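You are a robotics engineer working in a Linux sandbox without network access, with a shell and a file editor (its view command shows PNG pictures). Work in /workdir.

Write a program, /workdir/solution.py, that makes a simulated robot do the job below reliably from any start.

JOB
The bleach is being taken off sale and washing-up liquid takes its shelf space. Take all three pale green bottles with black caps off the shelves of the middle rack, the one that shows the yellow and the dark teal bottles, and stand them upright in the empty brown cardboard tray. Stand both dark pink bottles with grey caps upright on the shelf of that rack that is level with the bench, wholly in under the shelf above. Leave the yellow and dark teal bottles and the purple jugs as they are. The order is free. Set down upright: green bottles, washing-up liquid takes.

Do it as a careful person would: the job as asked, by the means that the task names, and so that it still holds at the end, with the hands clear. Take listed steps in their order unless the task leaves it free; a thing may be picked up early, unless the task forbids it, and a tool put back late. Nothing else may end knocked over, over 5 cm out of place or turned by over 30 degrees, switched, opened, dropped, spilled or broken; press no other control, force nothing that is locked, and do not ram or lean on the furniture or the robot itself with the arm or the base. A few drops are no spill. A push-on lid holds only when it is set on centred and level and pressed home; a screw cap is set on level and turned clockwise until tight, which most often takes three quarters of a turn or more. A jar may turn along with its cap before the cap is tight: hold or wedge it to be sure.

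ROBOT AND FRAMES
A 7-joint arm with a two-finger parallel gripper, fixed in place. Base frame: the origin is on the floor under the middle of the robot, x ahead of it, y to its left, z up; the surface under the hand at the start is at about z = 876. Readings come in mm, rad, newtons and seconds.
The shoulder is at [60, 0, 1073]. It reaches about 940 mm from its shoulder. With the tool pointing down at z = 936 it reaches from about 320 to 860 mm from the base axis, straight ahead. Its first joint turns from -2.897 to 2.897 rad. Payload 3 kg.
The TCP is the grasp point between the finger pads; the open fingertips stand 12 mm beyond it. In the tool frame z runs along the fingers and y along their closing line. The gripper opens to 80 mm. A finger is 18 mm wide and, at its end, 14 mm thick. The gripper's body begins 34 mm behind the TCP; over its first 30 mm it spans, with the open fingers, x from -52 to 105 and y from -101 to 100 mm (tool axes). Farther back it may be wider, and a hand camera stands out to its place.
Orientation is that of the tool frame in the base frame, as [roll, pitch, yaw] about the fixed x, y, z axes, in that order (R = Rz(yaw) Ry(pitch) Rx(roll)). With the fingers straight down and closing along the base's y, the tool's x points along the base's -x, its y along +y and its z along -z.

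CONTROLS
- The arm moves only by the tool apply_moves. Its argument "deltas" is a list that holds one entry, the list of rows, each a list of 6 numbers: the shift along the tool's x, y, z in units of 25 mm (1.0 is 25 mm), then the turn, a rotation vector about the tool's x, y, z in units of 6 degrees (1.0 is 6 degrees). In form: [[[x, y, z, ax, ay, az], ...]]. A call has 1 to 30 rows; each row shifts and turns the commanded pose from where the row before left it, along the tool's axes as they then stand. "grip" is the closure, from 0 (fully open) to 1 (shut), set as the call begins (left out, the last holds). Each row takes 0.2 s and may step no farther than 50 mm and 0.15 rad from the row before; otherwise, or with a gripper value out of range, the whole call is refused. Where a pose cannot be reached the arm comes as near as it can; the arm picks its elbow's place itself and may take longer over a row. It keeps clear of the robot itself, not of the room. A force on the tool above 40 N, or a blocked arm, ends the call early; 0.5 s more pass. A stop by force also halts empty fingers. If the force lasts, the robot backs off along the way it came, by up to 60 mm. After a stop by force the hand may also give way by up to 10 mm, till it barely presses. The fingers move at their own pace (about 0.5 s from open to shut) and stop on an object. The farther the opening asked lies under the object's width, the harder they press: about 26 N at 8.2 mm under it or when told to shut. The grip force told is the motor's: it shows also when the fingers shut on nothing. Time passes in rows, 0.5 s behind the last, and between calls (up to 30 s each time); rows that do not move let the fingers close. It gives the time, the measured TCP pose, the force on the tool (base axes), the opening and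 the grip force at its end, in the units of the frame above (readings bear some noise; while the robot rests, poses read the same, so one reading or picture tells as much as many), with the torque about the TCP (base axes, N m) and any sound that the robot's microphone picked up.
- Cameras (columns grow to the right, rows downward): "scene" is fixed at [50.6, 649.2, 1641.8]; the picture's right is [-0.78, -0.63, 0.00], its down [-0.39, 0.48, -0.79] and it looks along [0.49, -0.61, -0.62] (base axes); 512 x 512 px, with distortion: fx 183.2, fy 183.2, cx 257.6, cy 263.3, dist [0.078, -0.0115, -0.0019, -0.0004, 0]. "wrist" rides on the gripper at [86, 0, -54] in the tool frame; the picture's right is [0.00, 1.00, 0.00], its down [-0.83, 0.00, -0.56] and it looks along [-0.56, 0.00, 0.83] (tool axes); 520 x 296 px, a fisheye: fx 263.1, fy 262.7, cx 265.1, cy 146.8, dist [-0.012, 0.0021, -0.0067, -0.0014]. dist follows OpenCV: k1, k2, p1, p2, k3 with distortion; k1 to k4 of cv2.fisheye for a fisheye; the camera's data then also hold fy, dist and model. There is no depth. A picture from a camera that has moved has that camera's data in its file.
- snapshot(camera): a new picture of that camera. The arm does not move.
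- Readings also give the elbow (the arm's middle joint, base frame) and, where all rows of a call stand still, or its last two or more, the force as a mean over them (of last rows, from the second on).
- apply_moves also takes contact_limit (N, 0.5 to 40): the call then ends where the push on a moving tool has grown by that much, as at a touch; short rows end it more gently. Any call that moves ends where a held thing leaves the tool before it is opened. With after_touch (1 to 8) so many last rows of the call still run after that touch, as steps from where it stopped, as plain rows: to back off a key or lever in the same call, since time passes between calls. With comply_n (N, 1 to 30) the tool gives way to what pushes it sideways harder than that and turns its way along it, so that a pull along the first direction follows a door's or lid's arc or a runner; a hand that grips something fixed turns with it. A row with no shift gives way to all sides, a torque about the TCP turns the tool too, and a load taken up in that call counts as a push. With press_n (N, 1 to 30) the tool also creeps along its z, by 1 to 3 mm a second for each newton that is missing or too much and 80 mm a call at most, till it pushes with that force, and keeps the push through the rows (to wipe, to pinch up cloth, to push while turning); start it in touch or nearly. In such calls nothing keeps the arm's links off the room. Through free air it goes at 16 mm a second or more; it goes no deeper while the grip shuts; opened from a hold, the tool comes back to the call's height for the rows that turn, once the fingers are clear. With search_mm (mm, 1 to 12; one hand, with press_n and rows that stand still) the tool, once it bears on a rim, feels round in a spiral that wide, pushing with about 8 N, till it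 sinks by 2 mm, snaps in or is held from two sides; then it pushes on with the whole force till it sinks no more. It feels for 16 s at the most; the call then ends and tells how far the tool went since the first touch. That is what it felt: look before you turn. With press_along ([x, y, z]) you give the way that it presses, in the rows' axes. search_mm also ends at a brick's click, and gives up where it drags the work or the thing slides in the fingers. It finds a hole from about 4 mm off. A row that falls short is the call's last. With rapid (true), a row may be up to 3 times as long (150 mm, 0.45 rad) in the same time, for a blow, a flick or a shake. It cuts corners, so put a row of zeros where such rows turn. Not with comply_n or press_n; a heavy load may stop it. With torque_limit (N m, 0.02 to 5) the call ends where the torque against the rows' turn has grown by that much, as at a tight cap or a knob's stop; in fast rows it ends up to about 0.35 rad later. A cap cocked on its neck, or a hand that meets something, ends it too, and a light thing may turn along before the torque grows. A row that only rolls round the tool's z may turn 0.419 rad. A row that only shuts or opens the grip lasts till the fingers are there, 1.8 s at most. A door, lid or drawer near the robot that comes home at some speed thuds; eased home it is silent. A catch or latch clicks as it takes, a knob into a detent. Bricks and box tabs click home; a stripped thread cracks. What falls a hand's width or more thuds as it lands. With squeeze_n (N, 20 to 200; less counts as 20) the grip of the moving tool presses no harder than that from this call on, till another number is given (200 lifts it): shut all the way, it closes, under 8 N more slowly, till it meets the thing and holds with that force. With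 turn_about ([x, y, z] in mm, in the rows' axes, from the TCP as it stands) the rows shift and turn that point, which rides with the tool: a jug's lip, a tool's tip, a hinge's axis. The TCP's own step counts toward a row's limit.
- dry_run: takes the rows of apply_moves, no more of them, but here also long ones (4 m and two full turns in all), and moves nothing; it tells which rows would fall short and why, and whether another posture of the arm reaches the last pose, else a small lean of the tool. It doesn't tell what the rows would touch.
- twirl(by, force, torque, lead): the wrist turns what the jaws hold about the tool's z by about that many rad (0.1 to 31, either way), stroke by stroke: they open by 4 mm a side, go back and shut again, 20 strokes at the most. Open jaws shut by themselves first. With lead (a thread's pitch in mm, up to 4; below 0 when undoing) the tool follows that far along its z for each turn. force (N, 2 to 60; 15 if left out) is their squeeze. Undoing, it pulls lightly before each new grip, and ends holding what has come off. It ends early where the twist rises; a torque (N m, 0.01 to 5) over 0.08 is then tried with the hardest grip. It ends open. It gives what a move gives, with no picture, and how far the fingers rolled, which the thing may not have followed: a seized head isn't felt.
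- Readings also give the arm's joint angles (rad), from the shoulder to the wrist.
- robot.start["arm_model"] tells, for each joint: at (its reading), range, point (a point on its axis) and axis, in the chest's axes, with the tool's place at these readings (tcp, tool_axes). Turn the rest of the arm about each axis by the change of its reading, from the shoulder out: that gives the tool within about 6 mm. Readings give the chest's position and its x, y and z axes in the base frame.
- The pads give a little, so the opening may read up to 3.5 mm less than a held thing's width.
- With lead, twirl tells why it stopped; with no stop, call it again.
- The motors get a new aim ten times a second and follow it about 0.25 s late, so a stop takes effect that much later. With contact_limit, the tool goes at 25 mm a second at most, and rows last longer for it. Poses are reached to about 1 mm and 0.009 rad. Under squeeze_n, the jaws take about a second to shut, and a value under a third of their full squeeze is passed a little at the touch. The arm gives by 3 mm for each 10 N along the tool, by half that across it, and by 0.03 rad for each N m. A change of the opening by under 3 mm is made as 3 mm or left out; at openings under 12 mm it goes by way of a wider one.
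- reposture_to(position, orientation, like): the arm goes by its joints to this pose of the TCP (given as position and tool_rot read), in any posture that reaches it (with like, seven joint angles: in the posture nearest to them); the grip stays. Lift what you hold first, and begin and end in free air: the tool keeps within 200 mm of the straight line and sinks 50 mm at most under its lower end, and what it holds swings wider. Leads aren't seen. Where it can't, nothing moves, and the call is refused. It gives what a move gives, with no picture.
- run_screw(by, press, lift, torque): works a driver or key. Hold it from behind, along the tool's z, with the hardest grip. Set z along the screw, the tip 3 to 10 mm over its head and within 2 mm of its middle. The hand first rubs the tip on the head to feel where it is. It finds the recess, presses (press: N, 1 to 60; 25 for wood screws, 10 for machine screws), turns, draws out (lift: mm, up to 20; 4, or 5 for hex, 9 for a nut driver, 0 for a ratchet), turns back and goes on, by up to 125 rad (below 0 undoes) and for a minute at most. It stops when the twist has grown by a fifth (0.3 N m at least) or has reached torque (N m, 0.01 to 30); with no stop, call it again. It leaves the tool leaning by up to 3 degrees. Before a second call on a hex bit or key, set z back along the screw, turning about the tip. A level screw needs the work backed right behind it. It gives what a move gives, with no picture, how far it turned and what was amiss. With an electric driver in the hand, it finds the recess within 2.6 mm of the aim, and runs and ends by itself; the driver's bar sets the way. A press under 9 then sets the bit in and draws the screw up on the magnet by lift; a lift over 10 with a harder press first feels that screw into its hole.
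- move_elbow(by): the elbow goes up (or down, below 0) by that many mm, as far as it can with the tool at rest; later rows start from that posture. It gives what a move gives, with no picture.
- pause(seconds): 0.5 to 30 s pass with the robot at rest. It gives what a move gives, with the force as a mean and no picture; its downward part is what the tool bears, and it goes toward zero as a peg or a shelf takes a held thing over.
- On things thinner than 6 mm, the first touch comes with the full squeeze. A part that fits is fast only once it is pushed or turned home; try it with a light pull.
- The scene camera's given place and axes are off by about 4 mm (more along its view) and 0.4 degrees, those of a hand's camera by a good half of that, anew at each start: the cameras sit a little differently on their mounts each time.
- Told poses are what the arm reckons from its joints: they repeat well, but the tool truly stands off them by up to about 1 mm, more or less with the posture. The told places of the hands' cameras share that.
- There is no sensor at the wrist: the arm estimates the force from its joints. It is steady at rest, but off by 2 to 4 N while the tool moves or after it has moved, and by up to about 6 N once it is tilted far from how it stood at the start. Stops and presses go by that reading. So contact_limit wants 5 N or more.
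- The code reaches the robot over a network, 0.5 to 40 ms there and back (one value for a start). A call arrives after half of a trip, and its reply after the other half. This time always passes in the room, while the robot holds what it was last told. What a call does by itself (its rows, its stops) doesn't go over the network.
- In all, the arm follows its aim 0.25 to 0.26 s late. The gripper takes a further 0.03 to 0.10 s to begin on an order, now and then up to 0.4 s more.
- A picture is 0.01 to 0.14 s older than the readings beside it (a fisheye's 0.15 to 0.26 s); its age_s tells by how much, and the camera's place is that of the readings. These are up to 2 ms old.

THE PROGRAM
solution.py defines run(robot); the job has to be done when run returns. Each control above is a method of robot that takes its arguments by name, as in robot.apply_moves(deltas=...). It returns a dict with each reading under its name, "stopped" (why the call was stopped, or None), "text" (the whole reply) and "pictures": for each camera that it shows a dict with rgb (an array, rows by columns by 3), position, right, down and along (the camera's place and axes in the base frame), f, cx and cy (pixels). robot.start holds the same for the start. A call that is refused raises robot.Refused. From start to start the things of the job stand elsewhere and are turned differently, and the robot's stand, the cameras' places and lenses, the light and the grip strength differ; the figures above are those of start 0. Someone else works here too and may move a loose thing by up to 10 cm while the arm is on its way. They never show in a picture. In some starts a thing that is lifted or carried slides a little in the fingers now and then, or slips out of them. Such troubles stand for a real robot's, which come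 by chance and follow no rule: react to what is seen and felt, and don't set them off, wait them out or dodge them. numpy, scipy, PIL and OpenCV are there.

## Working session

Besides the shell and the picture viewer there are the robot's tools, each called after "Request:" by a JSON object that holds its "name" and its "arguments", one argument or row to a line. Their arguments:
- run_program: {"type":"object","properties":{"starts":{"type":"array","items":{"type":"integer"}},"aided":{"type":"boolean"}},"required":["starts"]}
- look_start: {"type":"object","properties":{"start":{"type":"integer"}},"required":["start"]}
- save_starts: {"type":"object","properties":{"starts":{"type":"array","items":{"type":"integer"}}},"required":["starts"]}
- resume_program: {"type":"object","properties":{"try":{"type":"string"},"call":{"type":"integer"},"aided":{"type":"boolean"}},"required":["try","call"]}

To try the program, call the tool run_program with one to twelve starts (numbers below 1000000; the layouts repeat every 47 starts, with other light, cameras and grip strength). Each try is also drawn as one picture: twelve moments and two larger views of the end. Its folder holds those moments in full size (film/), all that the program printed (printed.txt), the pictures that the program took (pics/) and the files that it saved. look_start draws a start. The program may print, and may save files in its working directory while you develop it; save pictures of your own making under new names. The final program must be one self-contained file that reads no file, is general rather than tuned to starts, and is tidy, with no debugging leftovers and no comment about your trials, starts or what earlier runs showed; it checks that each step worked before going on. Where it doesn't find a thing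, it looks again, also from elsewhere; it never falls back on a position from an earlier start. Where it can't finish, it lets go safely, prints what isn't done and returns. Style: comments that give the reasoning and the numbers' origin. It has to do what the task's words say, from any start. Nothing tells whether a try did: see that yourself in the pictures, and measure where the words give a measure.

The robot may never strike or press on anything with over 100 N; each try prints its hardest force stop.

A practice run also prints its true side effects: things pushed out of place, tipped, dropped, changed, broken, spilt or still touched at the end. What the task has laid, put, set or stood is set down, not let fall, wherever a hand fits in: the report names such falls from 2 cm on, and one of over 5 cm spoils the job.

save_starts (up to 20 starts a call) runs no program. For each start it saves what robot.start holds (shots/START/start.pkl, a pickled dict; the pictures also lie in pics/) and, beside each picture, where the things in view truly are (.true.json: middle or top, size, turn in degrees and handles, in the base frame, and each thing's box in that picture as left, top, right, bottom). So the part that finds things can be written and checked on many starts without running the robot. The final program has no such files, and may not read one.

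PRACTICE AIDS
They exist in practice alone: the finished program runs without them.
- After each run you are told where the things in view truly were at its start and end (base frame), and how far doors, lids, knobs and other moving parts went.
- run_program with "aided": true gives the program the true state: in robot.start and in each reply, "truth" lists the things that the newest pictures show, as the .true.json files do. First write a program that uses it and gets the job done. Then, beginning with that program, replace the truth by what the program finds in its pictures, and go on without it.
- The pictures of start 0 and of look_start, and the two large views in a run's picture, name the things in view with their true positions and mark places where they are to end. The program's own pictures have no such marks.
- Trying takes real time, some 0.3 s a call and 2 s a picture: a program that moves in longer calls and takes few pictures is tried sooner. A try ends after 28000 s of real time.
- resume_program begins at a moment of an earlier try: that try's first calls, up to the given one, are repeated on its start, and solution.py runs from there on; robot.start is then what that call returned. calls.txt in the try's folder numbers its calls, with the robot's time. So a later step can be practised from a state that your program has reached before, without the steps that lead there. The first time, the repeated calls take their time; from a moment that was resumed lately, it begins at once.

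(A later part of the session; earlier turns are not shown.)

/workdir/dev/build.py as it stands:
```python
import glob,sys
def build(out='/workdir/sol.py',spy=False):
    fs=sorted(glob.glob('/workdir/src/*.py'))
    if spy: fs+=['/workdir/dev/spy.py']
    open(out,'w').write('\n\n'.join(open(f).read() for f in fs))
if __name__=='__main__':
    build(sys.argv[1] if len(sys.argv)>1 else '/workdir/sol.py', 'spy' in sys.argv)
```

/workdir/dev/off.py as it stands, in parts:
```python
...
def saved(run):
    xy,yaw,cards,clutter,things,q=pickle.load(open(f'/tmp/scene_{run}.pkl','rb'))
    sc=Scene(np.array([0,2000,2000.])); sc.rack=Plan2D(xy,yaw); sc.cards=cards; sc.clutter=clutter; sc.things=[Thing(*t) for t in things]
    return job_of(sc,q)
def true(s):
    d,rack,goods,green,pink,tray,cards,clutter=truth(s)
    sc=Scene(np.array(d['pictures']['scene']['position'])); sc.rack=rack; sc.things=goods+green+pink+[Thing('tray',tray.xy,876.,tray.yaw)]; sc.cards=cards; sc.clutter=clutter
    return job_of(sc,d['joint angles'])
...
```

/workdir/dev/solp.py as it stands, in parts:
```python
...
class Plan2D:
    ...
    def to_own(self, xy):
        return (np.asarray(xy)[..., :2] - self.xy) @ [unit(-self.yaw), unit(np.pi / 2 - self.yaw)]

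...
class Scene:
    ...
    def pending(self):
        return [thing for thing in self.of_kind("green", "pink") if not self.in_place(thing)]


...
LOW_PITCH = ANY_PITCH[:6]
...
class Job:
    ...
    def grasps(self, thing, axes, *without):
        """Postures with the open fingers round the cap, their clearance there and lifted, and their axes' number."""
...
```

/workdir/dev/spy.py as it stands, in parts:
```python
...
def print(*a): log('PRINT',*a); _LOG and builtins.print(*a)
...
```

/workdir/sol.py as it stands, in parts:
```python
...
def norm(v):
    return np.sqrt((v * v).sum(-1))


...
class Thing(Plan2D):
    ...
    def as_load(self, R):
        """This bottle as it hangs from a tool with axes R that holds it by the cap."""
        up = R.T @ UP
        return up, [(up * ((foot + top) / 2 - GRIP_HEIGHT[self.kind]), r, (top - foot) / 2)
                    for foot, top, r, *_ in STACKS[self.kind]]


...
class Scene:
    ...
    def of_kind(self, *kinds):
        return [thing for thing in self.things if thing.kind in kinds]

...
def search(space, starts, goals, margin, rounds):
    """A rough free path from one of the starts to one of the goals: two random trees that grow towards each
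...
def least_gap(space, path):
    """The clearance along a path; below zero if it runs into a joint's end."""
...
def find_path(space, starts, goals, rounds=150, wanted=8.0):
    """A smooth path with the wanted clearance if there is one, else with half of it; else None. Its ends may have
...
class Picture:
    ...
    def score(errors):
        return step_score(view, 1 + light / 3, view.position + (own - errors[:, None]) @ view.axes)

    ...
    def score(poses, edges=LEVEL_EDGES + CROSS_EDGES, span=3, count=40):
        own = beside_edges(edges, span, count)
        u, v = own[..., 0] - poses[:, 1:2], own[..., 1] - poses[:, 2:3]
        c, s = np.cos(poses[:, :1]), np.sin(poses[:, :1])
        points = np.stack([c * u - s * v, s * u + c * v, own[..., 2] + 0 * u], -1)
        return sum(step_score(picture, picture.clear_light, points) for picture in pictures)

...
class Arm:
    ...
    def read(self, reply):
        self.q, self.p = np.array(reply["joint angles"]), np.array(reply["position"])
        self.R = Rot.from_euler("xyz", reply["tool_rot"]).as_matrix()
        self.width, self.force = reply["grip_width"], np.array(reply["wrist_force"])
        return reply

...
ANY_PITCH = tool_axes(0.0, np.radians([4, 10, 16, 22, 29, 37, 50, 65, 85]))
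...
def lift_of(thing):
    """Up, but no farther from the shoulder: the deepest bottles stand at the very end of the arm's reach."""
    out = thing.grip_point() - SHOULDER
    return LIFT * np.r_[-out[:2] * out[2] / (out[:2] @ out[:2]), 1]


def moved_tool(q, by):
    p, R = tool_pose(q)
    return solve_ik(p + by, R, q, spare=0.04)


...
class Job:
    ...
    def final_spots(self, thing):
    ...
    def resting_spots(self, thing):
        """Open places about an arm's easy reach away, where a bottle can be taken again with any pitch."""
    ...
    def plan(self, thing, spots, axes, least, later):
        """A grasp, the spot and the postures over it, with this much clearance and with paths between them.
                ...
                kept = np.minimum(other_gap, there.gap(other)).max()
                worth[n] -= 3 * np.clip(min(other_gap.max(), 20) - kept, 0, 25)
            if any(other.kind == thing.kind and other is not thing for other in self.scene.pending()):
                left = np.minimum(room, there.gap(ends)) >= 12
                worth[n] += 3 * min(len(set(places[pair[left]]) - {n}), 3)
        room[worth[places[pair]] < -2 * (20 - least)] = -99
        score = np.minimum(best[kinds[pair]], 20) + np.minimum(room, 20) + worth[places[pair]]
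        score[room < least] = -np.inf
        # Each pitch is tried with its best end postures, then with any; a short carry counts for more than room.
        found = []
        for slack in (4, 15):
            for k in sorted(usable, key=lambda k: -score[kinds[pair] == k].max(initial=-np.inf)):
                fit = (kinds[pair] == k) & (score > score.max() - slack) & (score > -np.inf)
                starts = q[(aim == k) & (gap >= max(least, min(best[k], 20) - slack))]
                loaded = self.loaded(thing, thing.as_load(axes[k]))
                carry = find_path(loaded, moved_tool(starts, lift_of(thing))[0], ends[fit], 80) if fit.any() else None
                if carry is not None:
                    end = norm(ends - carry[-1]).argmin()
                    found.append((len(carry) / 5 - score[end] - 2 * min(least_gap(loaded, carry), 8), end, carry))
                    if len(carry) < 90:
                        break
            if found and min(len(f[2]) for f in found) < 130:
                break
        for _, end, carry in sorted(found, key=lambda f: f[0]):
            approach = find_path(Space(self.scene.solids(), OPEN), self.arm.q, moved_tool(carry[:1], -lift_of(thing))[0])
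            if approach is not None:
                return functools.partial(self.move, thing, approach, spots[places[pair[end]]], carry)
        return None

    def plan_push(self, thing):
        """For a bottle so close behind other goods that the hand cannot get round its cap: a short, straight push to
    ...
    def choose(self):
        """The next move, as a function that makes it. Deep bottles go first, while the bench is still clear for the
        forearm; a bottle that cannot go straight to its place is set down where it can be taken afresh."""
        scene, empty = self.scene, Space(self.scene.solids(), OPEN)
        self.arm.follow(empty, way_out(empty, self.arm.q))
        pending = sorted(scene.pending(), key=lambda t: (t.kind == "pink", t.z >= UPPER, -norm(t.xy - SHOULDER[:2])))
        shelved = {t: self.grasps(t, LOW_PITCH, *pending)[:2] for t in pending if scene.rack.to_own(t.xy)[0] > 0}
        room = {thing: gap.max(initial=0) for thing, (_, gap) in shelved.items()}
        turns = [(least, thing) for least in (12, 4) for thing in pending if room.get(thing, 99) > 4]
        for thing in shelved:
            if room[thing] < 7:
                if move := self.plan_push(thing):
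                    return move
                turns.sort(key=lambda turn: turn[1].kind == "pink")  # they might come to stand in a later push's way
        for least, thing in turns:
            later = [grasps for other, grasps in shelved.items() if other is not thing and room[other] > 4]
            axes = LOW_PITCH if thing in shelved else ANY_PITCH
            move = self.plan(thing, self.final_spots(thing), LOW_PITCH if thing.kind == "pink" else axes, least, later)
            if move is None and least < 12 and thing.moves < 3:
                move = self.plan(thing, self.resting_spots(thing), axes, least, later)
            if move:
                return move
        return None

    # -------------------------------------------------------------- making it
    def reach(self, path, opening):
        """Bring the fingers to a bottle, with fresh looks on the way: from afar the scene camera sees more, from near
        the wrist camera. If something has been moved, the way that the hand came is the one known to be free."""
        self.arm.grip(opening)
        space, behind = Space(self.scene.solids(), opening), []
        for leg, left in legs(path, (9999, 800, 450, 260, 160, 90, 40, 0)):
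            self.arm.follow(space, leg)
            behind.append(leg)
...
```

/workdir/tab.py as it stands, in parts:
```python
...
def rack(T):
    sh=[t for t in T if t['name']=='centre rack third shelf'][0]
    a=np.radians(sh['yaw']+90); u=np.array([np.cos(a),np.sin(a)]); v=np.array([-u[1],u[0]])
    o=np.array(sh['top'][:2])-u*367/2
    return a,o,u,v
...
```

```bash
cd /workdir && cat src/d3_eyes.py dev/spy.py dev/off.py dev/ev.sh dev/t32.py; ls runs; ls dev
```

```text
# In one picture: the pixels that a thing must cover to be judged, and how much better (as a share of them) and how
# far away (mm) another place can seem through shade, gloss and the camera's own error.
NOISE = {"wrist": (2000, 0.22, 12), "scene": (100, 0.35, 25), "tray": (500, 0.1, 12)}


class Eyes:
    """Takes the pictures and keeps the scene true to them."""

    def __init__(self, robot, arm, scene):
        self.robot, self.arm, self.scene = robot, arm, scene
        self.mounts = {"wrist": np.zeros((2, 3)), "scene": np.zeros((2, 3))}  # each camera's shift and turn
        self.colours = {}  # each camera's cast and usual brightness
        self.pictures = [self.develop(robot.start, "wrist")]
        self.doubts, self.sure = [], False  # sure: nothing has cast doubt on the last survey

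    def develop(self, reply, camera):
        space = Space([], self.arm.width, self.arm.holding if camera == "scene" else None)
        centres, radii = space.centres(*frames(self.arm.q))[0], space.ball[:, 0] + norm(space.ball[:, 1:])
        in_view = (camera == "scene") | (space.link < 4) | (space.link == 7) & (space.local[:, 2] > -30)
        picture = Picture(reply["pictures"][camera], zip(centres[in_view], radii[in_view]))
        picture.remount(*self.mounts[camera])
        if camera in self.colours:
            picture.classify(*self.colours[camera])
        return picture

    def snap(self, camera):
        if camera == "wrist":
            self.arm.rest()  # its picture is up to 0.26 s older than the place that is told with it
        return self.develop(self.robot.snapshot(camera=camera), camera)

    def look(self):
        self.pictures.append(self.snap("wrist"))

    def remount(self, shift, turn):
        self.mounts["wrist"] += [shift, turn]
        for picture in self.pictures:
            picture.remount(shift, turn)

    def balance(self, camera, pictures):
        """Most of the room is grey, so the median tint is the camera's cast."""
        self.colours[camera] = (np.median([np.median(p.tint[::4, ::4], (0, 1)) for p in pictures], 0),
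                                np.median([np.median(p.light) for p in pictures]))
        for picture in pictures:
            picture.classify(*self.colours[camera])

    def find_rack(self):
        self.remount(mount_error(self.pictures) - self.mounts["wrist"][0], np.zeros(3))
        self.scene.rack = fit_rack(self.pictures)
        return self.scene.rack is not None

    def take_stock(self, kinds):
        """Find all things of these kinds afresh in the pictures that are kept."""
        scene, pictures = self.scene, self.pictures
        scene.rack, turn = refine_rack(pictures, scene.rack)
        self.remount(np.zeros(3), turn)
        self.balance("wrist", pictures)
        scene.cards = find_cards(scene, pictures)
        find_things(scene, pictures, kinds)
        scene.clutter = find_clutter(scene, pictures)

    def align_on_tray(self):
        """Make the scene camera, whose told place is 10 mm or so off, agree with the wrist camera about the tray."""
        picture = self.snap("scene")
        self.balance("scene", [picture])
        for tray in self.scene.of_kind("tray"):
            pose, pixels, _ = Evidence(self.scene, [picture], "tray", tray).fit(tray.pose, tray.z)
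            if pixels > 500 and norm(pose[:2] - tray.xy) < 25:
                self.mounts["scene"][0] += picture.axes[:, :2] @ (tray.xy - pose[:2])

    def look_for(self, evidence, thing):
        """Give the thing the place within 120 mm of its old one that fits well, if there is one."""
        poses = thing.pose + (np.indices((13, 13, 1)).reshape(3, -1).T - [6, 6, 0]) * 20
        pose, _, share = evidence.fit(poses[evidence.score(poses, thing.z, 13.0).argmax()], thing.z)
        if share > 0.6:
            thing.xy, thing.yaw = pose[:2], pose[2]

    def check(self, camera, things=None, held=None):
        """Whether a fresh picture agrees about these things, or about the tray and the bottles that are still to go.
        What it shows elsewhere is given that place, as well as one picture tells it. A doubt that a survey has
        dispelled is not raised again."""
        picture, agreed = self.snap(camera), True
        for thing in things or self.scene.pending() + self.scene.of_kind("tray") * (camera == "scene"):
            if thing is held or any(camera == by and norm(thing.xy - xy) < 8 for by, xy in self.doubts):
                continue
            least, gain, way = NOISE["tray" if thing.kind == "tray" else camera]
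            evidence = Evidence(self.scene, [picture], thing.kind, thing, held)
            if np.sum(evidence.weigh(thing.pose[None], thing.z, 8.0)) < least:
                continue
            pose, _, share = evidence.fit(thing.pose, thing.z)
            pro, con = evidence.weigh(np.array([thing.pose, pose]), thing.z, 2.5)
            if share < 0.3 or (np.diff(pro - con)[0] > gain * (pro + con)[0]
                               and norm((pose - thing.pose) * [1, 1, 100 * (thing.kind == "tray")]) > way):
                self.doubts.append((camera, thing.xy))
                self.look_for(evidence, thing)
                agreed = self.sure = False
        return agreed
# development only: log what happens
import pickle,builtins,os,time
_TR=_LOG and open('trace.txt','a')
np.set_printoptions(suppress=True,linewidth=200)
_S={'t':0,'n':0,'truth':{},'job':None}
def log(*a): builtins.print('%6.1f'%_S['t'],*[np.round(x,1) if isinstance(x,(np.ndarray,float,np.floating)) else x for x in a],file=_LOG,flush=True)
def print(*a): log('PRINT',*a); _LOG and builtins.print(*a)
NAMES={'bleach bottle':'green','washing-up liquid bottle':'pink','tray':'tray'}
def own(p):
    r=_S['job'].scene.rack if _S['job'] else None
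    return r.to_own(p).round() if r else np.round(p)
def wrap(cls,name,before=None,after=None):
    f=getattr(cls,name)
    def g(*a,**k):
        if before: before(*a,**k)
        t=time.process_time()
        try: out=f(*a,**k)
        except Trouble as e:
            if not getattr(e,'said',0): e.said=1; log('RAISED',name,type(e).__name__,e,'at',own(_S['job'].arm.p),_S['job'].arm.p[2],'F',_S['job'].arm.force)
            raise
        _S['dt']=time.process_time()-t
        if after: after(out,*a,**k)
        return out
    setattr(cls,name,g)
def _read(out,self,r):
    _S['t']=r.get('clock',0)
    if r.get('stopped') and 'by as much as was asked' not in r['stopped']: log('stopped',r['stopped'],'F',self.force,'z',self.p[2])
    if 'sound' in r.get('text','') or r.get('sound'): log('SOUND',r.get('sound'),r.get('text','')[-200:])
    if self.holding and abs(self.width-_S.get('w',0))>.8: log('   width',self.width,'F',self.force,'at',own(self.p),self.p[2])
    _S['w']=self.width
    _LOG and builtins.print(_S['t'],*self.q,*self.p,*self.force,self.width,int(bool(self.holding)),*r['chest position'][:2],file=_TR,flush=True)
    if norm(np.array(r['chest position'][:2]))>2: log('   SWAY',r['chest position'],self.q.round(2).tolist())
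    for t in r.get('truth',[]):
        if t['name'] in ('bleach bottle','washing-up liquid bottle') and self.width<40 and norm(np.array(t['centre'])-self.p+100*UP)<70:
            rel=np.array(t['centre'])-self.p
            if _S.get('rel') is None: _S['rel']=rel
            if abs(rel-_S['rel'])[2]>2.5 or t['tilt']>_S.get('tilt',0)+3: log('   SLID',(rel-_S['rel']).round(),'tilt',t['tilt'],'w',self.width,'at',own(self.p),self.p[2]); _S['rel']=rel
            _S['tilt']=t['tilt']
    if self.width>40: _S['rel']=None
wrap(Arm,'read',after=_read)
def _dev(out,self,reply,camera):
    _S['n']+=1; _S['last']=reply.get('truth',[])
    for t in _S['last']:
        if t['name'] in NAMES: _S['truth'][(NAMES[t['name']],*np.round((t.get('centre') or t['top'])))]=t
    sc=self.scene
    if _LOG: pickle.dump(dict(tag=_S.get('tag','look'),pictures={camera:reply['pictures'][camera]},truth=reply.get('truth',[]),q=self.arm.q,w=self.arm.width,t=_S['t'],load=self.arm.holding,
        mount=self.mounts[camera].copy(),colours=self.colours.get(camera),rack=sc.rack and (sc.rack.xy,sc.rack.yaw),cards=sc.cards,things=[(x.kind,x.xy,x.z,x.yaw) for x in sc.things]),open('v%03d.pkl'%_S['n'],'wb'))
wrap(Eyes,'develop',after=_dev)
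def err(x):
    T=[(norm(np.array(k[1:3])-x.xy),k) for k in _S['truth'] if k[0]==x.kind and abs(k[3]-x.z-50)<100]
    return 'err %.1f'%min(T)[0] if T else ''
def _stock(out,self,kinds):
    sc=self.scene
    log('stock',len(self.pictures),'pics up to',_S['n'],'cpu',_S['dt'],'robot',own(np.zeros(2)),'yaw',np.degrees(sc.rack.yaw),'goods',len(sc.things)-len(sc.of_kind(*WANTED)),'cards',[tuple(int(y) for y in c) for c in sc.cards],'clutter',[(*own(np.array(c[:2])).tolist(),int(c[7]-876)) for c in sc.clutter[:-2]],'MISSING' if sc.missing() else '',sc.missing() or '')
    if len(kinds)>3: log('    ',*[f'{x.kind} {own(x.xy)}{"U" if x.z>1000 else ""} {err(x)};' for x in sc.of_kind(*WANTED)])
wrap(Eyes,'take_stock',after=_stock)
wrap(Job,'__init__',after=lambda o,self,r:_S.update(job=self))
wrap(Job,'survey',before=lambda s:_S.update(tag='look',truth={}))
def _choose(m,self):
    if m and len(m.args)==3: m=m.args; log('PUSH',own(m[0].xy),'stroke',*own(tool_pose(m[2][[0,-1]])[0]),'yaw',np.degrees(np.arctan2(*tool_pose(m[2][0])[1][1::-1,2])-self.scene.rack.yaw),'len',len(m[1]),'cpu',_S['dt'])
    elif m: m=m.args; log('MOVE',m[0].kind,own(m[0].xy),m[0].z,'->',own(m[2]),'up',tool_pose(m[3][0])[1][2].round(2).tolist(),'len',len(m[1]),len(m[3]),'cpu',_S['dt'])
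    else: log('no move; pending',[(t.kind,own(t.xy).tolist()) for t in self.scene.pending()],'cpu',_S['dt'])
wrap(Job,'choose',after=_choose)
def _chk(o,self,cam,things=None,held=None):
    if not o: log('DOUBT',cam,_S['n'],'held' if held else '','tcp',own(self.arm.p),self.arm.p[2],'about',own(self.doubts[-1][1]),'now',[(t.kind,own(t.xy).tolist(),err(t)) for t in self.scene.things if norm(t.xy-_S['xy'][t])>.1])
wrap(Eyes,'check',before=lambda s,cam,things=None,held=None:_S.update(tag='tray' if held else 'put' if things else 'check',xy={t:t.xy.copy() for t in s.scene.things}),after=_chk)
wrap(Job,'way_to',after=lambda o,s,t,sp:log('way_to',len(sp),o and own(o[0]),'cpu',_S['dt']))
wrap(Job,'lower',after=lambda o,s,t,z:log('   put',t.kind,own(s.arm.p),'tcp above nominal',s.arm.p[2]-z-GRIP_HEIGHT[t.kind],'' if s.eyes.sure else 'UNSURE'))
wrap(Job,'take',after=lambda o,s,t:_S.get('last') and (_S.update(tag='hang'),s.eyes.snap('wrist')))
for _n in('follow','rest'): wrap(Arm,_n)
for _n in('reach','take','carry','travel','push'): wrap(Job,_n)
# a Job on a saved or true scene, for planning only
from truthworld import *
import pickle,time
np.set_printoptions(suppress=True,precision=1,linewidth=200)
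class A:
    holding=None
    def follow(s,space,path,**k): s.q=path[-1]
def job_of(sc,q):
    j=Job.__new__(Job); j.scene=sc; j.arm=A(); j.arm.q=np.array(q); return j
def saved(run):
    xy,yaw,cards,clutter,things,q=pickle.load(open(f'/tmp/scene_{run}.pkl','rb'))
    sc=Scene(np.array([0,2000,2000.])); sc.rack=Plan2D(xy,yaw); sc.cards=cards; sc.clutter=clutter; sc.things=[Thing(*t) for t in things]
    return job_of(sc,q)
def true(s):
    d,rack,goods,green,pink,tray,cards,clutter=truth(s)
    sc=Scene(np.array(d['pictures']['scene']['position'])); sc.rack=rack; sc.things=goods+green+pink+[Thing('tray',tray.xy,876.,tray.yaw)]; sc.cards=cards; sc.clutter=clutter
    return job_of(sc,d['joint angles'])
def play(j,most=12):
    sc=j.scene; out=[]; q0=j.arm.q
    for _ in range(most):
        t0=time.process_time(); m=j.choose()
        if not m: break
        if m.func.__name__=='push':
            th,approach,st=m.args; p,R=tool_pose(st); d=(p[-1]-p[0])[:2]; d*=1-15/norm(d)
            out.append(f"PUSH {sc.rack.to_own(th.xy).round().astype(int)}>{sc.rack.to_own(th.xy+d).round().astype(int)} yaw{np.degrees(np.arctan2(R[0,1,2],R[0,0,2])-sc.rack.yaw):.0f} n{len(approach)} g{least_gap(Space([(*s[:7],s[7]-7*(s[7]==th.z)) for s in sc.solids(th)],80),st):.0f} {time.process_time()-t0:.0f}s;")
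            th.xy=th.xy+d; j.arm.q=q0; continue
        th,approach,spot,carry=m.args
        R=tool_pose(carry[0])[1]
        out.append(f"{th.kind[0]}{sc.rack.to_own(th.xy).round().astype(int)}{'U'*int(th.z>1000)}>{sc.rack.to_own(spot).round().astype(int)} p{-np.degrees(np.arcsin(R[2,2])):.0f} n{len(carry)} g{least_gap(j.loaded(th,th.as_load(R)),carry):.0f} {time.process_time()-t0:.0f}s;")
        th.xy,th.z=spot[:2].copy(),876.; th.moves+=1; j.arm.q=moved_tool(carry[-1:],-HOVER*UP)[0][0]
    return out,[(t.kind,sc.rack.to_own(t.xy).round().tolist()) for t in sc.pending()]
if __name__=='__main__':
    for a in sys.argv[1:]:
        out,left=play(true(int(a)) if a.isdigit() else saved(a))
        print(a,*out,'LEFT' if left else '',left or '',flush=True)
#!/bin/bash
# only the events
for r in "$@"; do echo "== $r $(grep -c MOVE $r/log.txt) moves, $(tail -1 $r/log.txt | cut -c1-150)"; grep -E 'PUSH|RAISED|DOUBT|SLID|way_to|SOUND|width|stopped|UNSURE|nominal (-?[2-9]|-?1[0-9])|pending \[\(' $r/log.txt | cut -c1-200; grep MISSING $r/log.txt | grep -v 'stock [48] pics' | sed -e 's/cards .* clutter/clutter/' | cut -c1-200; done
from again import *
np.set_printoptions(suppress=True,precision=1,linewidth=200)
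run=sys.argv[1]; G=surveys(run)[0]; e,sc,T=redo(G)
pickle.dump((sc.rack.xy,sc.rack.yaw,sc.cards,sc.clutter,[(t.kind,t.xy,t.z,t.yaw) for t in sc.things],G[-1]['q']),open(f'/tmp/scene_{run}.pkl','wb'))
print(sc.rack.to_own(SHOULDER),[(t.kind,sc.rack.to_own(t.xy).round().tolist(),t.z) for t in sc.things],sc.cards)
003_start6
004_start6
005_start6
006_start6
007_start6
008_start6
009_start6
010_start3
010_start7
010_start9
011_start0
011_start1
011_start10
011_start13
011_start14
011_start4
011_start5
011_start6
012_start11
012_start12
012_start15
012_start16
012_start17
012_start19
012_start2
012_start21
012_start23
012_start27
012_start36
012_start8
013_start0
013_start3
014_start48
014_start51
014_start52
014_start53
014_start54
014_start56
014_start57
014_start60
015_start49
015_start55
015_start56
015_start58
015_start59
015_start61
015_start62
015_start63
016_start56
017_start49
017_start55
017_start58
017_start59
017_start61
017_start62
017_start63
018_start61
019_start61
020_start61
021_start61
022_start55
022_start59
022_start61
022_start64
022_start65
022_start66
022_start67
022_start68
022_start70
022_start71
023_start71
024_start71
025_start30
025_start36
025_start59
025_start62
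025_start66
025_start68
026_start30
026_start36
026_start66
__pycache__
again.py
aided_eyes.py
build.py
cam.py
cmp.py
data.py
ev.sh
ex.py
fake.py
kin.py
kin0.py
lg.sh
log5.pkl
moved.py
off.py
plot.py
pv.py
resurvey.py
show.py
solp.py
spy.py
t1.py
t10.py
t11.py
t12.py
t13.py
t14.py
t15.py
t16.py
t17.py
t18.py
t19.py
t2.py
t20.py
t21.py
t22.py
t23.py
t24.py
t25.py
t26.py
t27.py
t28.py
t29.py
t3.py
t30.py
t31.py
t31b.py
t32.py
t33.py
t34.py
t35.py
t36.py
t37.py
t4.py
t5.py
t6.py
t7.py
t8.py
t9.py
t_g2.py
t_grasp.py
t_p2.py
t_path.py
t_roll.py
track.py
truthworld.py
```

```bash
cd /workdir/dev && export OMP_NUM_THREADS=1 && cat ../runs/025_start59/log.txt | cut -c1-260 | head -40; ls /tmp/scene_*.pkl; cat truthworld.py | head -60
```

```text
  40.8 stock 8 pics up to 8 cpu 3.2 robot [-566. -220.] yaw -0.2 goods 0 cards [(-481, -367, 1250), (315, 425, 1250)] clutter [(-362.0, -580.0, 320), (-77.0, -230.0, 50)]  
  83.9 stock 15 pics up to 15 cpu 15.3 robot [-566. -218.] yaw -0.2 goods 13 cards [(-481, -363, 1250), (319, 433, 1250), (-369, -263, 1613), (159, 273, 1613)] clutter [(-362.0, -580.0, 320), (-82.0, -230.0, 50)]  
  83.9      pink [-287. -458.] err 1.4; pink [-309.  326.] err 1.0; green [281. -61.] err 1.9; green [ 229. -255.] err 2.4; green [154.  69.]U err 0.8; tray [-178.    5.] err 0.5;
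 100.6 MOVE green [281. -61.] 876.0 -> [-71.  22.] up [-0.98, -0.0, -0.17] len 148 58 cpu 13.0
 147.7 stopped stopped in row 6: the held thing left the tool; the commanded pose is now the measured one F [-0.7 -1.7 -1.3] z 1100.2
 147.7    width 0.0 F [-0.7 -1.7 -1.3] at [258. -46.] 1100.2
 147.7    SLID [ 16. -10. -25.] tilt 2 w 0.0 at [258. -46.] 1100.2
 147.7 RAISED follow Slipped a bottle slipped out of the fingers at [258. -46.] 1100.2 F [-0.7 -1.7 -1.3]
 150.1 DOUBT wrist 29  tcp [257. -45.] 1100.0 about [258. -46.] now [('green', [276.0, -54.0], 'err 0.7')]
 150.1 PRINT Looking again: a bottle slipped out of the fingers.
 194.2 stock 4 pics up to 33 cpu 1.8 robot [-568. -219.] yaw -0.2 goods 0 cards [(-465, -367, 1250), (203, 257, 1250)] clutter [(-362.0, -580.0, 320), (-82.0, -230.0, 60)] MISSING ['green']
 234.7 stock 11 pics up to 40 cpu 10.4 robot [-567. -216.] yaw -0.1 goods 12 cards [(-465, -367, 1250), (319, 433, 1250), (-349, -263, 1613), (167, 269, 1613)] clutter [(-362.0, -580.0, 320), (-82.0, -225.0, 50)]  
 234.7      pink [-287. -457.] err 1.3; pink [-308.  326.] err 1.1; green [276. -55.] err 1.4; green [ 227. -255.] err 1.3; green [154.  70.]U err 1.1; tray [-178.    5.] err 1.2;
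 246.3 MOVE green [276. -55.] 876.0 -> [-71.  22.] up [-0.98, -0.0, -0.17] len 139 62 cpu 4.4
 310.1    put green [-71.  21.] tcp above nominal 1.1 
 314.6 MOVE green [154.  70.] 1250.0 -> [-284.  -12.] up [-0.98, 0.0, -0.17] len 147 114 cpu 21.9
 388.7 RAISED follow Strayed the arm cannot keep to its path at [-138.   21.] 1458.8 F [-1.5 -1.2 -5.8]
 388.7 way_to 1 [-284.  -12.] cpu 0.3
 406.2    put green [-284.  -12.] tcp above nominal 0.0 
 410.9 MOVE pink [-308.  326.] 876.0 -> [  85. -300.] up [-1.0, 0.0, -0.07] len 83 170 cpu 26.1
 514.6    put pink [  85. -300.] tcp above nominal -0.7 
 519.0 MOVE pink [-287. -457.] 876.0 -> [85. 50.] up [-0.93, 0.0, -0.37] len 244 98 cpu 26.3
 653.7    put pink [85. 50.] tcp above nominal 0.7 
 658.2 no move; pending [('green', [227.0, -255.0])] cpu 72.4
 744.3 stock 4 pics up to 104 cpu 1.6 robot [-568. -218.] yaw -0.1 goods 0 cards [(-465, -367, 1250), (203, 257, 1250)] clutter [(-82.0, -230.0, 60)]  
 784.9 stock 11 pics up to 111 cpu 10.1 robot [-567. -217.] yaw -0.1 goods 14 cards [(-465, -367, 1250), (319, 433, 1250), (-349, -267, 1613), (171, 269, 1613)] clutter [(-82.0, -230.0, 50)]  
 784.9      pink [83. 50.] err 1.4; pink [  82. -303.] err 3.2; green [-67.  24.] err 0.8; green [-287.  -11.] err 1.3; green [ 224. -256.] err 2.6; tray [-179.    4.] err 1.9;
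 796.1 no move; pending [('green', [224.0, -256.0])] cpu 70.9
 796.1 PRINT Not done: a green bottle is not in its place.
/tmp/scene_022_start64.pkl
/tmp/scene_022_start66.pkl
/tmp/scene_022_start68.pkl
import sys; sys.path.insert(0,'/workdir'); 
from sol import *
import tab
GOODS=[('purple',71.5,-167,876,-8),('teal',77.5,183,876,-6),('yellow',50,386,876,4),('yellow',263,192,876,0),('yellow',263,366,876,0),
('purple',52.5,-348,1250,-8),('purple',259,-350,1250,-4),('purple',266,-142,1250,0),('yellow',56,102,1250,2),('teal',46.5,239,1250,-3),('teal',56,369,1250,-4),('teal',262,80,1250,0),('teal',262,230,1250,0),('teal',262,380,1250,0)]
def truth(s):
    d,T=tab.load(s)
    if s==25: a=np.pi/4; u=unit(a); v=unit(a+np.pi/2); o=np.array([399,635])-56*u-102*v
    else: a,o,u,v=tab.rack(T)
    rack=Plan2D(o-7.5*u,a)
    goods=[Thing(k,o+a_*u+b*v,z,a+np.radians(y)) for k,a_,b,z,y in GOODS]
    green=[Thing('green',t['centre'][:2],t['foot_top_z'][0]) for t in T if t['name']=='bleach bottle']
    pink=[Thing('pink',t['centre'][:2],876.) for t in T if t['name']=='washing-up liquid bottle']
    t=[t for t in T if t['name']=='tray'][0]; tray=Plan2D(t['top'][:2],np.radians(t['yaw']))
    cards=[(-470,-368,1250),(322,426,1250),(-368,-266,1613),(165,267,1613)]
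    clutter=[rack.box(-112,-52,-742,-628,876,1146),rack.box(-95,-20,-215,-125,876,908),rack.box(-160,-30,540,700,876,1010),rack.box(-250,-20,800,1000,876,1050)]
    return d,rack,goods,green,pink,tray,cards,clutter
```

```bash
cd /workdir/dev && export OMP_NUM_THREADS=1 && python3 t32.py 025_start59 && cat > t38.py <<'E'
from off import *
for a in sys.argv[1:]:
    j=true(int(a)) if a.isdigit() else saved(a)
    sc=j.scene
    pend=sc.pending()
    print(a,[(sc.rack.to_own(t.xy).round().tolist(),t.z,round(float(j.grasps(t,LOW_PITCH,*pend)[1].max(initial=0)),1)) for t in pend if t.kind=='green'],flush=True)
E
python3 t38.py 025_start59 $(seq 0 36)
```

```text
[-506.5 -217.4] [('pink', [-287.0, -458.0], 876.0), ('pink', [-309.0, 326.0], 876.0), ('teal', [85.0, 184.0], 876.0), ('teal', [56.0, 241.0], 1250.0), ('teal', [67.0, 365.0], 1250.0), ('yellow', [55.0, 385.0], 876.0), ('yellow', [275.0, 195.0], 876.0), ('yellow', [279.0, 375.0], 876.0), ('yellow', [64.0, 101.0], 1250.0), ('purple', [78.0, -167.0], 876.0), ('purple', [59.0, -350.0], 1250.0), ('purple', [277.0, -146.0], 1250.0), ('purple', [271.0, -352.0], 1250.0), ('green', [281.0, -61.0], 876.0), ('green', [228.0, -256.0], 876.0), ('green', [154.0, 69.0], 1250.0), ('tray', [-178.0, 5.0], 876.0), ('teal', [261.0, 83.0], 1250.0), ('teal', [255.0, 417.0], 1250.0)] [(np.float64(-481.0), np.float64(-367.0), 1250.0), (np.float64(319.0), np.float64(433.0), 1250.0), (np.float64(-369.0), np.float64(-263.0), 1613.0), (np.float64(159.0), np.float64(273.0), 1613.0)]
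025_start59 [([281.0, -61.0], 876.0, 35.6), ([228.0, -256.0], 876.0, 30.5), ([154.0, 69.0], 1250.0, 15.9)]
0 [([239.0, -437.0], 876.0, 32.0), ([225.0, -144.0], 876.0, 1.3), ([105.0, -90.0], 1250.0, 40.0)]
1 [([171.0, -471.0], 876.0, 24.5), ([265.0, 13.0], 876.0, 32.7), ([66.0, -23.0], 1250.0, 40.0)]
2 [([240.0, -472.0], 876.0, 19.1), ([243.0, -71.0], 876.0, 10.2), ([86.0, -136.0], 1250.0, 40.0)]
3 [([78.0, -335.0], 876.0, 27.0), ([157.0, -37.0], 876.0, 34.2), ([113.0, -69.0], 1250.0, 40.0)]
4 [([267.0, -228.0], 876.0, 22.4), ([320.0, -14.0], 876.0, 31.8), ([166.0, 34.0], 1250.0, 23.1)]
5 [([145.0, -443.0], 876.0, 30.0), ([221.0, 71.0], 876.0, 30.2), ([124.0, -62.0], 1250.0, 40.0)]
6 [([201.0, -220.0], 876.0, 0.0), ([222.0, -12.0], 876.0, 34.8), ([168.0, -203.0], 1250.0, 37.3)]
7 [([179.0, -350.0], 876.0, 24.0), ([82.0, -40.0], 876.0, 38.9), ([42.0, -162.0], 1250.0, 40.0)]
8 [([209.0, -487.0], 876.0, 17.6), ([253.0, -106.0], 876.0, 34.7), ([61.0, -43.0], 1250.0, 40.0)]
9 [([130.0, -320.0], 876.0, 27.4), ([85.0, 76.0], 876.0, 40.0), ([158.0, 11.0], 1250.0, 30.0)]
10 [([255.0, -210.0], 876.0, 24.1), ([111.0, 10.0], 876.0, 40.0), ([178.0, -220.0], 1250.0, 25.5)]
11 [([217.0, -350.0], 876.0, 13.0), ([205.0, -43.0], 876.0, 25.7), ([38.0, -89.0], 1250.0, 40.0)]
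12 [([225.0, -254.0], 876.0, 29.9), ([278.0, -60.0], 876.0, 35.6), ([152.0, 70.0], 1250.0, 14.4)]
13 [([133.0, -443.0], 876.0, 24.3), ([305.0, 67.0], 876.0, 27.3), ([131.0, -190.0], 1250.0, 40.0)]
14 [([80.0, -333.0], 876.0, 28.2), ([127.0, -45.0], 876.0, 30.1), ([59.0, -4.0], 1250.0, 40.0)]
15 [([232.0, -164.0], 876.0, 6.3), ([203.0, 8.0], 876.0, 39.3), ([55.0, -170.0], 1250.0, 40.0)]
16 [([318.0, -456.0], 876.0, 25.7), ([199.0, 27.0], 876.0, 39.6), ([127.0, -106.0], 1250.0, 35.9)]
17 [([180.0, -179.0], 876.0, 0.0), ([182.0, 183.0], 876.0, 0.0), ([111.0, -221.0], 1250.0, 36.8)]
18 [([58.0, -427.0], 876.0, 25.8), ([195.0, 15.0], 876.0, 39.9), ([129.0, -83.0], 1250.0, 40.0)]
19 [([189.0, -180.0], 876.0, 0.0), ([178.0, -21.0], 876.0, 33.0), ([116.0, -225.0], 1250.0, 34.4)]
20 [([128.0, -431.0], 876.0, 29.6), ([277.0, -133.0], 876.0, 36.3), ([70.0, -30.0], 1250.0, 40.0)]
21 [([198.0, -341.0], 876.0, 15.4), ([213.0, 66.0], 876.0, 32.6), ([252.0, -22.0], 1250.0, 12.2)]Traceback (most recent call last):
  File "/workdir/dev/t38.py", line 3, in <module>
    j=true(int(a)) if a.isdigit() else saved(a)
      ~~~~^^^^^^^^
  File "/workdir/dev/off.py", line 15, in true
    d,rack,goods,green,pink,tray,cards,clutter=truth(s)
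                                               ~~~~~^^^
  File "/workdir/dev/truthworld.py", line 7, in truth
    d,T=tab.load(s)
        ~~~~~~~~^^^
  File "/workdir/tab.py", line 4, in load
    d=pickle.load(open(f'/workdir/shots/{s}/start.pkl','rb'))
                  ~~~~^^^^^^^^^^^^^^^^^^^^^^^^^^^^^^^^^^^^^^
FileNotFoundError: [Errno 2] No such file or directory: '/workdir/shots/22/start.pkl'
```

```bash
cd /workdir && for r in 012_start12 015_start59 017_start59 022_start59; do echo == $r; grep -E 'MOVE|no move|PRINT' runs/$r/log.txt | cut -c1-200; done; cd dev; export OMP_NUM_THREADS=1; cat > t39.py <<'E'
from off import *
import sol
a=sys.argv[1]
j=true(int(a)) if a.isdigit() else saved(a)
sc=j.scene
t=min(sc.of_kind('green'),key=lambda t:norm(sc.rack.to_own(t.xy)-[228,-256]))
q,gap,aim=j.grasps(t,LOW_PITCH)
for k in range(6): print(k,[(round(g),qq.round(1).tolist()) for g,qq in zip(gap[aim==k],q[aim==k]) if g>0])
orig=sol.find_path
def fp(space,starts,goals,rounds=150,wanted=8.):
    t0=time.process_time(); out=orig(space,starts,goals,rounds,wanted)
    print('  find_path',len(np.atleast_2d(starts)),len(np.atleast_2d(goals)),space.up,'gaps',space.gap(starts),space.gap(goals),'->',None if out is None else len(out),round(time.process_time()-t0,1))
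    return out
sol.find_path=fp
for spots in (j.final_spots(t),j.resting_spots(t)):
  for least in (12,4):
    print(least,len(spots)); print(j.plan(t,spots,LOW_PITCH,least,[]) is not None)
E
python3 t39.py 025_start59
```

```text
== 012_start12
== 015_start59
 102.5 MOVE green [280. -61.] 876.0 -> [-125.   98.] up [-0.96, -0.0, -0.28] len 239 154 cpu 14.8
== 017_start59
 100.4 MOVE green [280. -61.] 876.0 -> [-125.   98.] up [-0.96, -0.0, -0.28] len 242 159 cpu 14.5
 188.8 MOVE green [ 228. -255.] 876.0 -> [-71.  21.] up [-0.98, 0.0, -0.17] len 172 295 cpu 32.9
 420.4 MOVE green [-60. 285.] 876.0 -> [-234.  -90.] up [-0.42, 0.0, -0.91] len 60 71 cpu 2.0
 464.5 MOVE green [153.  70.] 1250.0 -> [-73.  20.] up [-1.0, -0.0, -0.07] len 128 110 cpu 3.8
 533.1 MOVE pink [-309.  326.] 876.0 -> [  85. -300.] up [-1.0, 0.0, -0.07] len 82 103 cpu 5.5
 592.1 MOVE pink [-288. -457.] 876.0 -> [85. 50.] up [-0.93, -0.0, -0.37] len 132 108 cpu 5.7
 645.5 no move; pending [] cpu 0.0
 733.5 no move; pending [] cpu 0.0
 733.5 PRINT Done: all five bottles are seen in their places.
== 022_start59
  96.4 MOVE green [279. -61.] 876.0 -> [-71.  21.] up [-1.0, -0.0, -0.07] len 132 82 cpu 7.4
 161.4 MOVE green [ 227. -256.] 876.0 -> [-125.   98.] up [-1.0, -0.0, -0.07] len 138 213 cpu 16.8
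 346.1 MOVE green [154.  69.] 1250.0 -> [-284.  -13.] up [-0.98, 0.0, -0.17] len 250 117 cpu 4.1
 393.5 MOVE green [154.  69.] 1250.0 -> [-284.  -13.] up [-0.98, 0.0, -0.17] len 242 106 cpu 3.4
 464.9 MOVE pink [-309.  325.] 876.0 -> [  85. -300.] up [-1.0, -0.0, -0.07] len 57 99 cpu 6.4
 518.0 MOVE pink [-287. -459.] 876.0 -> [85. 50.] up [-0.93, 0.0, -0.37] len 126 81 cpu 4.2
 571.8 no move; pending [] cpu 0.0
 663.7 no move; pending [] cpu 0.0
 663.7 PRINT Done: all five bottles are seen in their places.
0 [(4, [1.0, 1.5, -1.6, 1.4, 0.0, 1.1, 1.5])]
1 [(6, [1.0, 1.5, -1.6, 1.3, 0.1, 1.2, 1.5])]
2 [(10, [0.9, 1.5, -1.6, 1.3, 0.2, 1.2, 1.5])]
3 []
4 []
5 []
12 6
False
4 6
  find_path 1 32 [-1.   0.  -0.3] gaps [10.1] [14. 14. 14. 14. 14. 14. 14. 14. 14. 14. 14. 14. 14. 14. 14. 14. 14. 14. 14. 14. 14. 14. 14. 14. 14. 14. 14. 14. 14. 14. 14. 14.] -> None 3.5
  find_path 1 32 [-1.   0.  -0.3] gaps [10.1] [14. 14. 14. 14. 14. 14. 14. 14. 14. 14. 14. 14. 14. 14. 14. 14. 14. 14. 14. 14. 14. 14. 14. 14. 14. 14. 14. 14. 14. 14. 14. 14.] -> 335 4.8
  find_path 2 35 [-1.   0.  -0.2] gaps [12.6 12.7] [14. 14. 14. 14. 14. 14. 14. 14. 14. 14. 14. 14. 14. 14. 14. 14. 14. 14. 14. 14. 14. 14. 14. 14. 14. 14. 14. 14. 14. 14. 14. 14. 14. 14. 14.] -> None 2.2
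  find_path 1 36 [-1.   0.  -0.1] gaps [4.9] [14. 14. 14. 14. 14. 14. 14. 14. 14. 14. 14. 14. 14. 14. 14. 14. 14. 14. 14. 14. 14. 14. 14. 14. 14. 14. 14. 14. 14. 14. 14. 14. 14. 14. 14. 14.] -> 84 1.7
  find_path 1 1 None gaps [40.] [4.1] -> 171 1.3
True
12 6
False
4 6
  find_path 2 27 [-1.   0.  -0.3] gaps [10.1 10.1] [24.  24.  24.  24.  23.1 24.  24.  24.  24.  24.  24.  24.  24.  24.  24.  24.  24.  24.  24.  24.  24.  24.  24.  24.  24.  24.  24. ] -> 95 3.6
  find_path 1 1 None gaps [40.] [9.8] -> 173 1.7
True
```

```bash
cd /workdir/dev; export OMP_NUM_THREADS=1; sed -i 's/^q,gap,aim=j.grasps/o=min(sc.of_kind("green"),key=lambda t:norm(sc.rack.to_own(t.xy)-[281,-61])); o.xy=sc.rack.to_base([-71,22.])\nq,gap,aim=j.grasps/; s/space.gap(goals),/space.gap(goals).max(),/' t39.py; python3 t39.py 025_start59
```

```text
0 [(25, [0.4, 1.3, -0.7, 0.5, -0.8, 1.9, 1.7])]
1 [(21, [0.4, 1.4, -0.8, 0.4, -0.6, 1.9, 1.7]), (10, [0.7, 1.2, -1.0, 1.1, -0.5, 1.5, 1.8])]
2 [(10, [0.4, 1.4, -1.2, 0.3, -0.1, 1.9, 1.6]), (8, [0.7, 1.3, -1.2, 0.9, -0.2, 1.6, 1.7])]
3 []
4 []
5 []
12 5
  find_path 2 23 [-1.   0.  -0.2] gaps [15. 15.] 14.002279465139907 -> None 3.0
  find_path 1 23 [-1.   0.  -0.1] gaps [15.] 14.002508756570137 -> None 4.9
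  find_path 2 26 [-1.   0.  -0.2] gaps [15. 15.] 14.002279465139907 -> None 4.3
  find_path 1 23 [-1.   0.  -0.1] gaps [15.] 14.002508756570137 -> None 4.5
False
4 5
  find_path 1 26 [-1.   0.  -0.2] gaps [15.] 14.005474316129174 -> None 4.3
  find_path 1 18 [-1.   0.  -0.1] gaps [15.] 14.00120813097584 -> None 4.4
  find_path 2 28 [-1.   0.  -0.2] gaps [15.  10.4] 14.005474316129174 -> None 6.1
  find_path 1 24 [-1.   0.  -0.1] gaps [15.] 14.001881263283678 -> None 4.4
  find_path 3 20 [-1.   0.  -0.3] gaps [10.1 10.1  7.7] 14.004349933099547 -> None 4.5
False
12 6
  find_path 1 26 [-1.   0.  -0.2] gaps [15.] 24.025491206094898 -> 147 4.0
  find_path 2 26 [-1.   0.  -0.1] gaps [15. 15.] 24.025115403778273 -> None 3.7
  find_path 1 27 [-1.   0.  -0.2] gaps [15.] 24.025491206094898 -> 136 3.3
  find_path 2 32 [-1.   0.  -0.1] gaps [15. 15.] 24.025115403778273 -> None 4.4
  find_path 1 1 None gaps [40.] 9.975749391178152 -> 168 1.2
True
4 6
  find_path 2 27 [-1.   0.  -0.2] gaps [15. 15.] 24.029013201340604 -> None 4.4
  find_path 2 29 [-1.   0.  -0.1] gaps [15. 15.] 24.03886289843149 -> None 4.4
  find_path 3 34 [-1.   0.  -0.2] gaps [15.  15.  10.4] 24.029013201340604 -> None 4.3
  find_path 2 34 [-1.   0.  -0.1] gaps [15. 15.] 24.03886289843149 -> None 4.5
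  find_path 2 20 [-1.   0.  -0.3] gaps [10.1  7.6] 24.05347628839445 -> None 3.3
False
```

```bash
cd /workdir && cp -r src src_bak4 && python3 - <<'E'
p='src/f_job.py'; s=open(p).read()
old=s[s.index("        # Each pitch is tried with its best end postures"):s.index("        for _, end, carry in sorted(found")]
new='''        # Each pitch is tried with its best end postures, then with any, and at last with a longer search. A short
        # carry counts for more than room.
        found = []
        for slack, rounds, short in ((4, 80, 130), (15, 80, np.inf), (15, 350, np.inf)):
            for k in sorted(usable, key=lambda k: -score[kinds[pair] == k].max(initial=-np.inf)):
                fit = (kinds[pair] == k) & (score > score.max() - slack) & (score > -np.inf)
                starts = q[(aim == k) & (gap >= max(least, min(best[k], 20) - slack))]
                loaded = self.loaded(thing, thing.as_load(axes[k]))
                carry = find_path(loaded, moved_tool(starts, lift_of(thing))[0], ends[fit], rounds)
                if carry is not None:
                    end = norm(ends - carry[-1]).argmin()
                    found.append((len(carry) / 5 - score[end] - 2 * min(least_gap(loaded, carry), 8), end, carry))
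                    if len(carry) < 90:
                        break
            if any(len(carry) < short for _, _, carry in found):
                break
'''
s=s.replace(old,new)
old=s[s.index("        for thing in shelved:\n            if room[thing] < 7:"):s.index("    # -------------------------------------------------------------- making it")]
new='''        for thing in shelved:
            if room[thing] < 8 and thing.moves < 3 and (move := self.plan_push(thing)):
                return move
        if any(gap < 12 for gap in room.values()):  # pink bottles might come to stand in a hard one's way
            turns.sort(key=lambda turn: turn[1].kind == "pink")
        for least, thing in turns:
            later = [grasps for other, grasps in shelved.items() if other is not thing and room[other] > 4]
            axes = LOW_PITCH if thing in shelved else ANY_PITCH
            move = self.plan(thing, self.final_spots(thing), LOW_PITCH if thing.kind == "pink" else axes, least, later)
            if move is None and least < 12 and thing.moves < 3:
                move = self.plan(thing, self.resting_spots(thing), axes, least, later)
                move = move or (thing in shelved and self.plan_push(thing))
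            if move:
                return move
        return None

'''
s=s.replace(old,new)
open(p,'w').write(s)
E
python3 dev/build.py sol.py && cd dev && export OMP_NUM_THREADS=1 && (timeout 550 python3 off.py 025_start59 12 025_start59 > /tmp/o1.txt 2>&1 & timeout 550 python3 off.py 12 025_start59 12 > /tmp/o2.txt 2>&1; wait; cat /tmp/o1.txt /tmp/o2.txt)
```

```text
025_start59 g[281 -61]>[-71  22] p4 n70 g11 5s; g[ 228 -256]>[-125   99] p4 n220 g8 34s; g[154  69]U>[-151  -34] p4 n101 g14 4s; p[-309  326]>[  85 -300] p4 n120 g15 8s; p[-287 -458]>[85 50] p22 n53 g11 3s;  
12 g[278 -60]>[-72  22] p4 n67 g9 4s; g[ 225 -254]>[-125  100] p10 n241 g8 19s; g[152  70]U>[-286   -8] p10 n107 g14 4s; p[-308  328]>[  85 -300] p4 n97 g14 5s; p[-288 -456]>[85  0] p22 n101 g14 4s;  
025_start59 g[281 -61]>[-71  22] p4 n58 g14 5s; g[ 228 -256]>[-125   99] p4 n221 g7 22s; g[154  69]U>[-151  -34] p4 n101 g14 3s; p[-309  326]>[  85 -300] p4 n115 g12 5s; p[-287 -458]>[85 50] p22 n135 g12 6s;  
12 g[278 -60]>[-205   46] p10 n85 g10 5s; g[ 225 -254]>[-153  -32] p10 n106 g8 17s; g[152  70]U>[-233  -86] p4 n108 g14 3s; p[-308  328]>[85  0] p4 n73 g11 4s; p[-288 -456]>[  85 -300] p4 n55 g15 4s;  
025_start59 g[281 -61]>[-71  22] p4 n58 g13 4s; g[ 228 -256]>[-125   99] p10 n242 g4 21s; g[154  69]U>[-231  -89] p4 n117 g14 4s; p[-309  326]>[  85 -300] p4 n113 g12 5s; p[-287 -458]>[85 50] p22 n60 g14 8s;  
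12 g[278 -60]>[-205   46] p10 n137 g13 7s; g[ 225 -254]>[-72  22] p4 n112 g7 9s; g[152  70]U>[-233  -86] p4 n96 g14 5s; p[-308  328]>[  85 -300] p4 n76 g14 5s; p[-288 -456]>[85 50] p22 n110 g15 11s;  
```

```bash
cd /workdir && grep -H -B1 -A3 'held thing left' runs/*/log.txt | grep -E 'SLID|held thing left' | cut -c1-220; echo; grep -H 'SLID' runs/*/log.txt | grep -v 'w 0.0' | cut -c1-160
```

```text
runs/014_start56/log.txt: 137.4 stopped stopped in row 7: the held thing left the tool; the commanded pose is now the measured one F [ 0.2 -2.1  0.7] z 1098.2
runs/017_start55/log.txt: 273.9 stopped stopped in row 9: the held thing left the tool; the commanded pose is now the measured one F [-0.3  3.9 -1.1] z 1469.8
runs/017_start55/log.txt- 273.9    SLID [ 5.  2. 38.] tilt 0 at [ 14. -87.] 1469.8
runs/022_start65/log.txt: 154.2 stopped stopped in row 6: the held thing left the tool; the commanded pose is now the measured one F [ 1.4 -0.1 -0.2] z 1095.4
runs/022_start65/log.txt- 154.2    SLID [ 35.  -3. -22.] tilt 0 w 0.0 at [157.  67.] 1095.4
runs/022_start67/log.txt: 176.6 stopped stopped in row 5: the held thing left the tool; the commanded pose is now the measured one F [-5.  -1.1  0.3] z 1092.5
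runs/022_start67/log.txt- 176.6    SLID [  0.   5. -19.] tilt 0 w 0.0 at [ 276. -134.] 1092.5
runs/022_start67/log.txt: 432.9 stopped stopped in row 8: the held thing left the tool; the commanded pose is now the measured one F [-4.4  0.   0.9] z 1096.0
runs/022_start71/log.txt: 160.2 stopped stopped in row 18: the held thing left the tool; the commanded pose is now the measured one F [-1.1 -2.2  3.9] z 1117.0
runs/022_start71/log.txt- 160.2    SLID [  6. -31. -43.] tilt 2 w 0.0 at [73.  7.] 1117.0
runs/022_start71/log.txt: 836.5 stopped stopped in row 4: the held thing left the tool; the commanded pose is now the measured one F [ 0.2 -0.3 -0.7] z 1106.5
runs/022_start71/log.txt- 836.5    SLID [ -6. -12. -32.] tilt 1 w 0.0 at [-192.  227.] 1106.5
runs/025_start59/log.txt: 147.7 stopped stopped in row 6: the held thing left the tool; the commanded pose is now the measured one F [-0.7 -1.7 -1.3] z 1100.2
runs/025_start59/log.txt- 147.7    SLID [ 16. -10. -25.] tilt 2 w 0.0 at [258. -46.] 1100.2
runs/025_start68/log.txt: 145.0 stopped stopped in row 13: the held thing left the tool; the commanded pose is now the measured one F [1.1 1.6 2.5] z 1100.0
runs/025_start68/log.txt- 145.0    SLID [  6.   8. -25.] tilt 0 w 0.0 at [197.  38.] 1100.0

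runs/017_start49/log.txt: 280.1    SLID [ 2. -2.  1.] tilt 1 at [ -66. -452.] 1286.3
runs/017_start55/log.txt: 146.8    SLID [-0. -3. -0.] tilt 1 at [ 284. -409.] 1087.1
runs/017_start55/log.txt: 273.9    SLID [ 5.  2. 38.] tilt 0 at [ 14. -87.] 1469.8
runs/017_start58/log.txt: 216.7    SLID [-0. -3. -1.] tilt 1 at [ -98. -171.] 1149.7
runs/017_start59/log.txt: 268.2    SLID [-2. -1. 10.] tilt 5 at [ 256. -141.] 1091.1
runs/017_start59/log.txt: 283.6    SLID [ 0.  3. -1.] tilt 4 at [62. -0.] 1126.3
runs/017_start59/log.txt: 298.9    SLID [ 0.  0. -3.] tilt 3 at [-140.  194.] 1526.0
runs/017_start59/log.txt: 329.3    SLID [ 1. -2. -3.] tilt 1 at [-61. 281.] 1086.8
runs/017_start62/log.txt: 195.3    SLID [-1.  2. -3.] tilt 2 at [-203. -304.] 1156.4
runs/017_start63/log.txt: 196.7    SLID [-0.  1.  2.] tilt 0 at [-116.   27.] 1087.3
runs/025_start62/log.txt: 332.8    SLID [ 0.  1. -3.] tilt 0 w 29.4 at [-101. -230.] 1149.1
runs/026_start30/log.txt: 520.2    SLID [  2.   2. -14.] tilt 1 w 27.7 at [ 165. -138.] 1464.2
```

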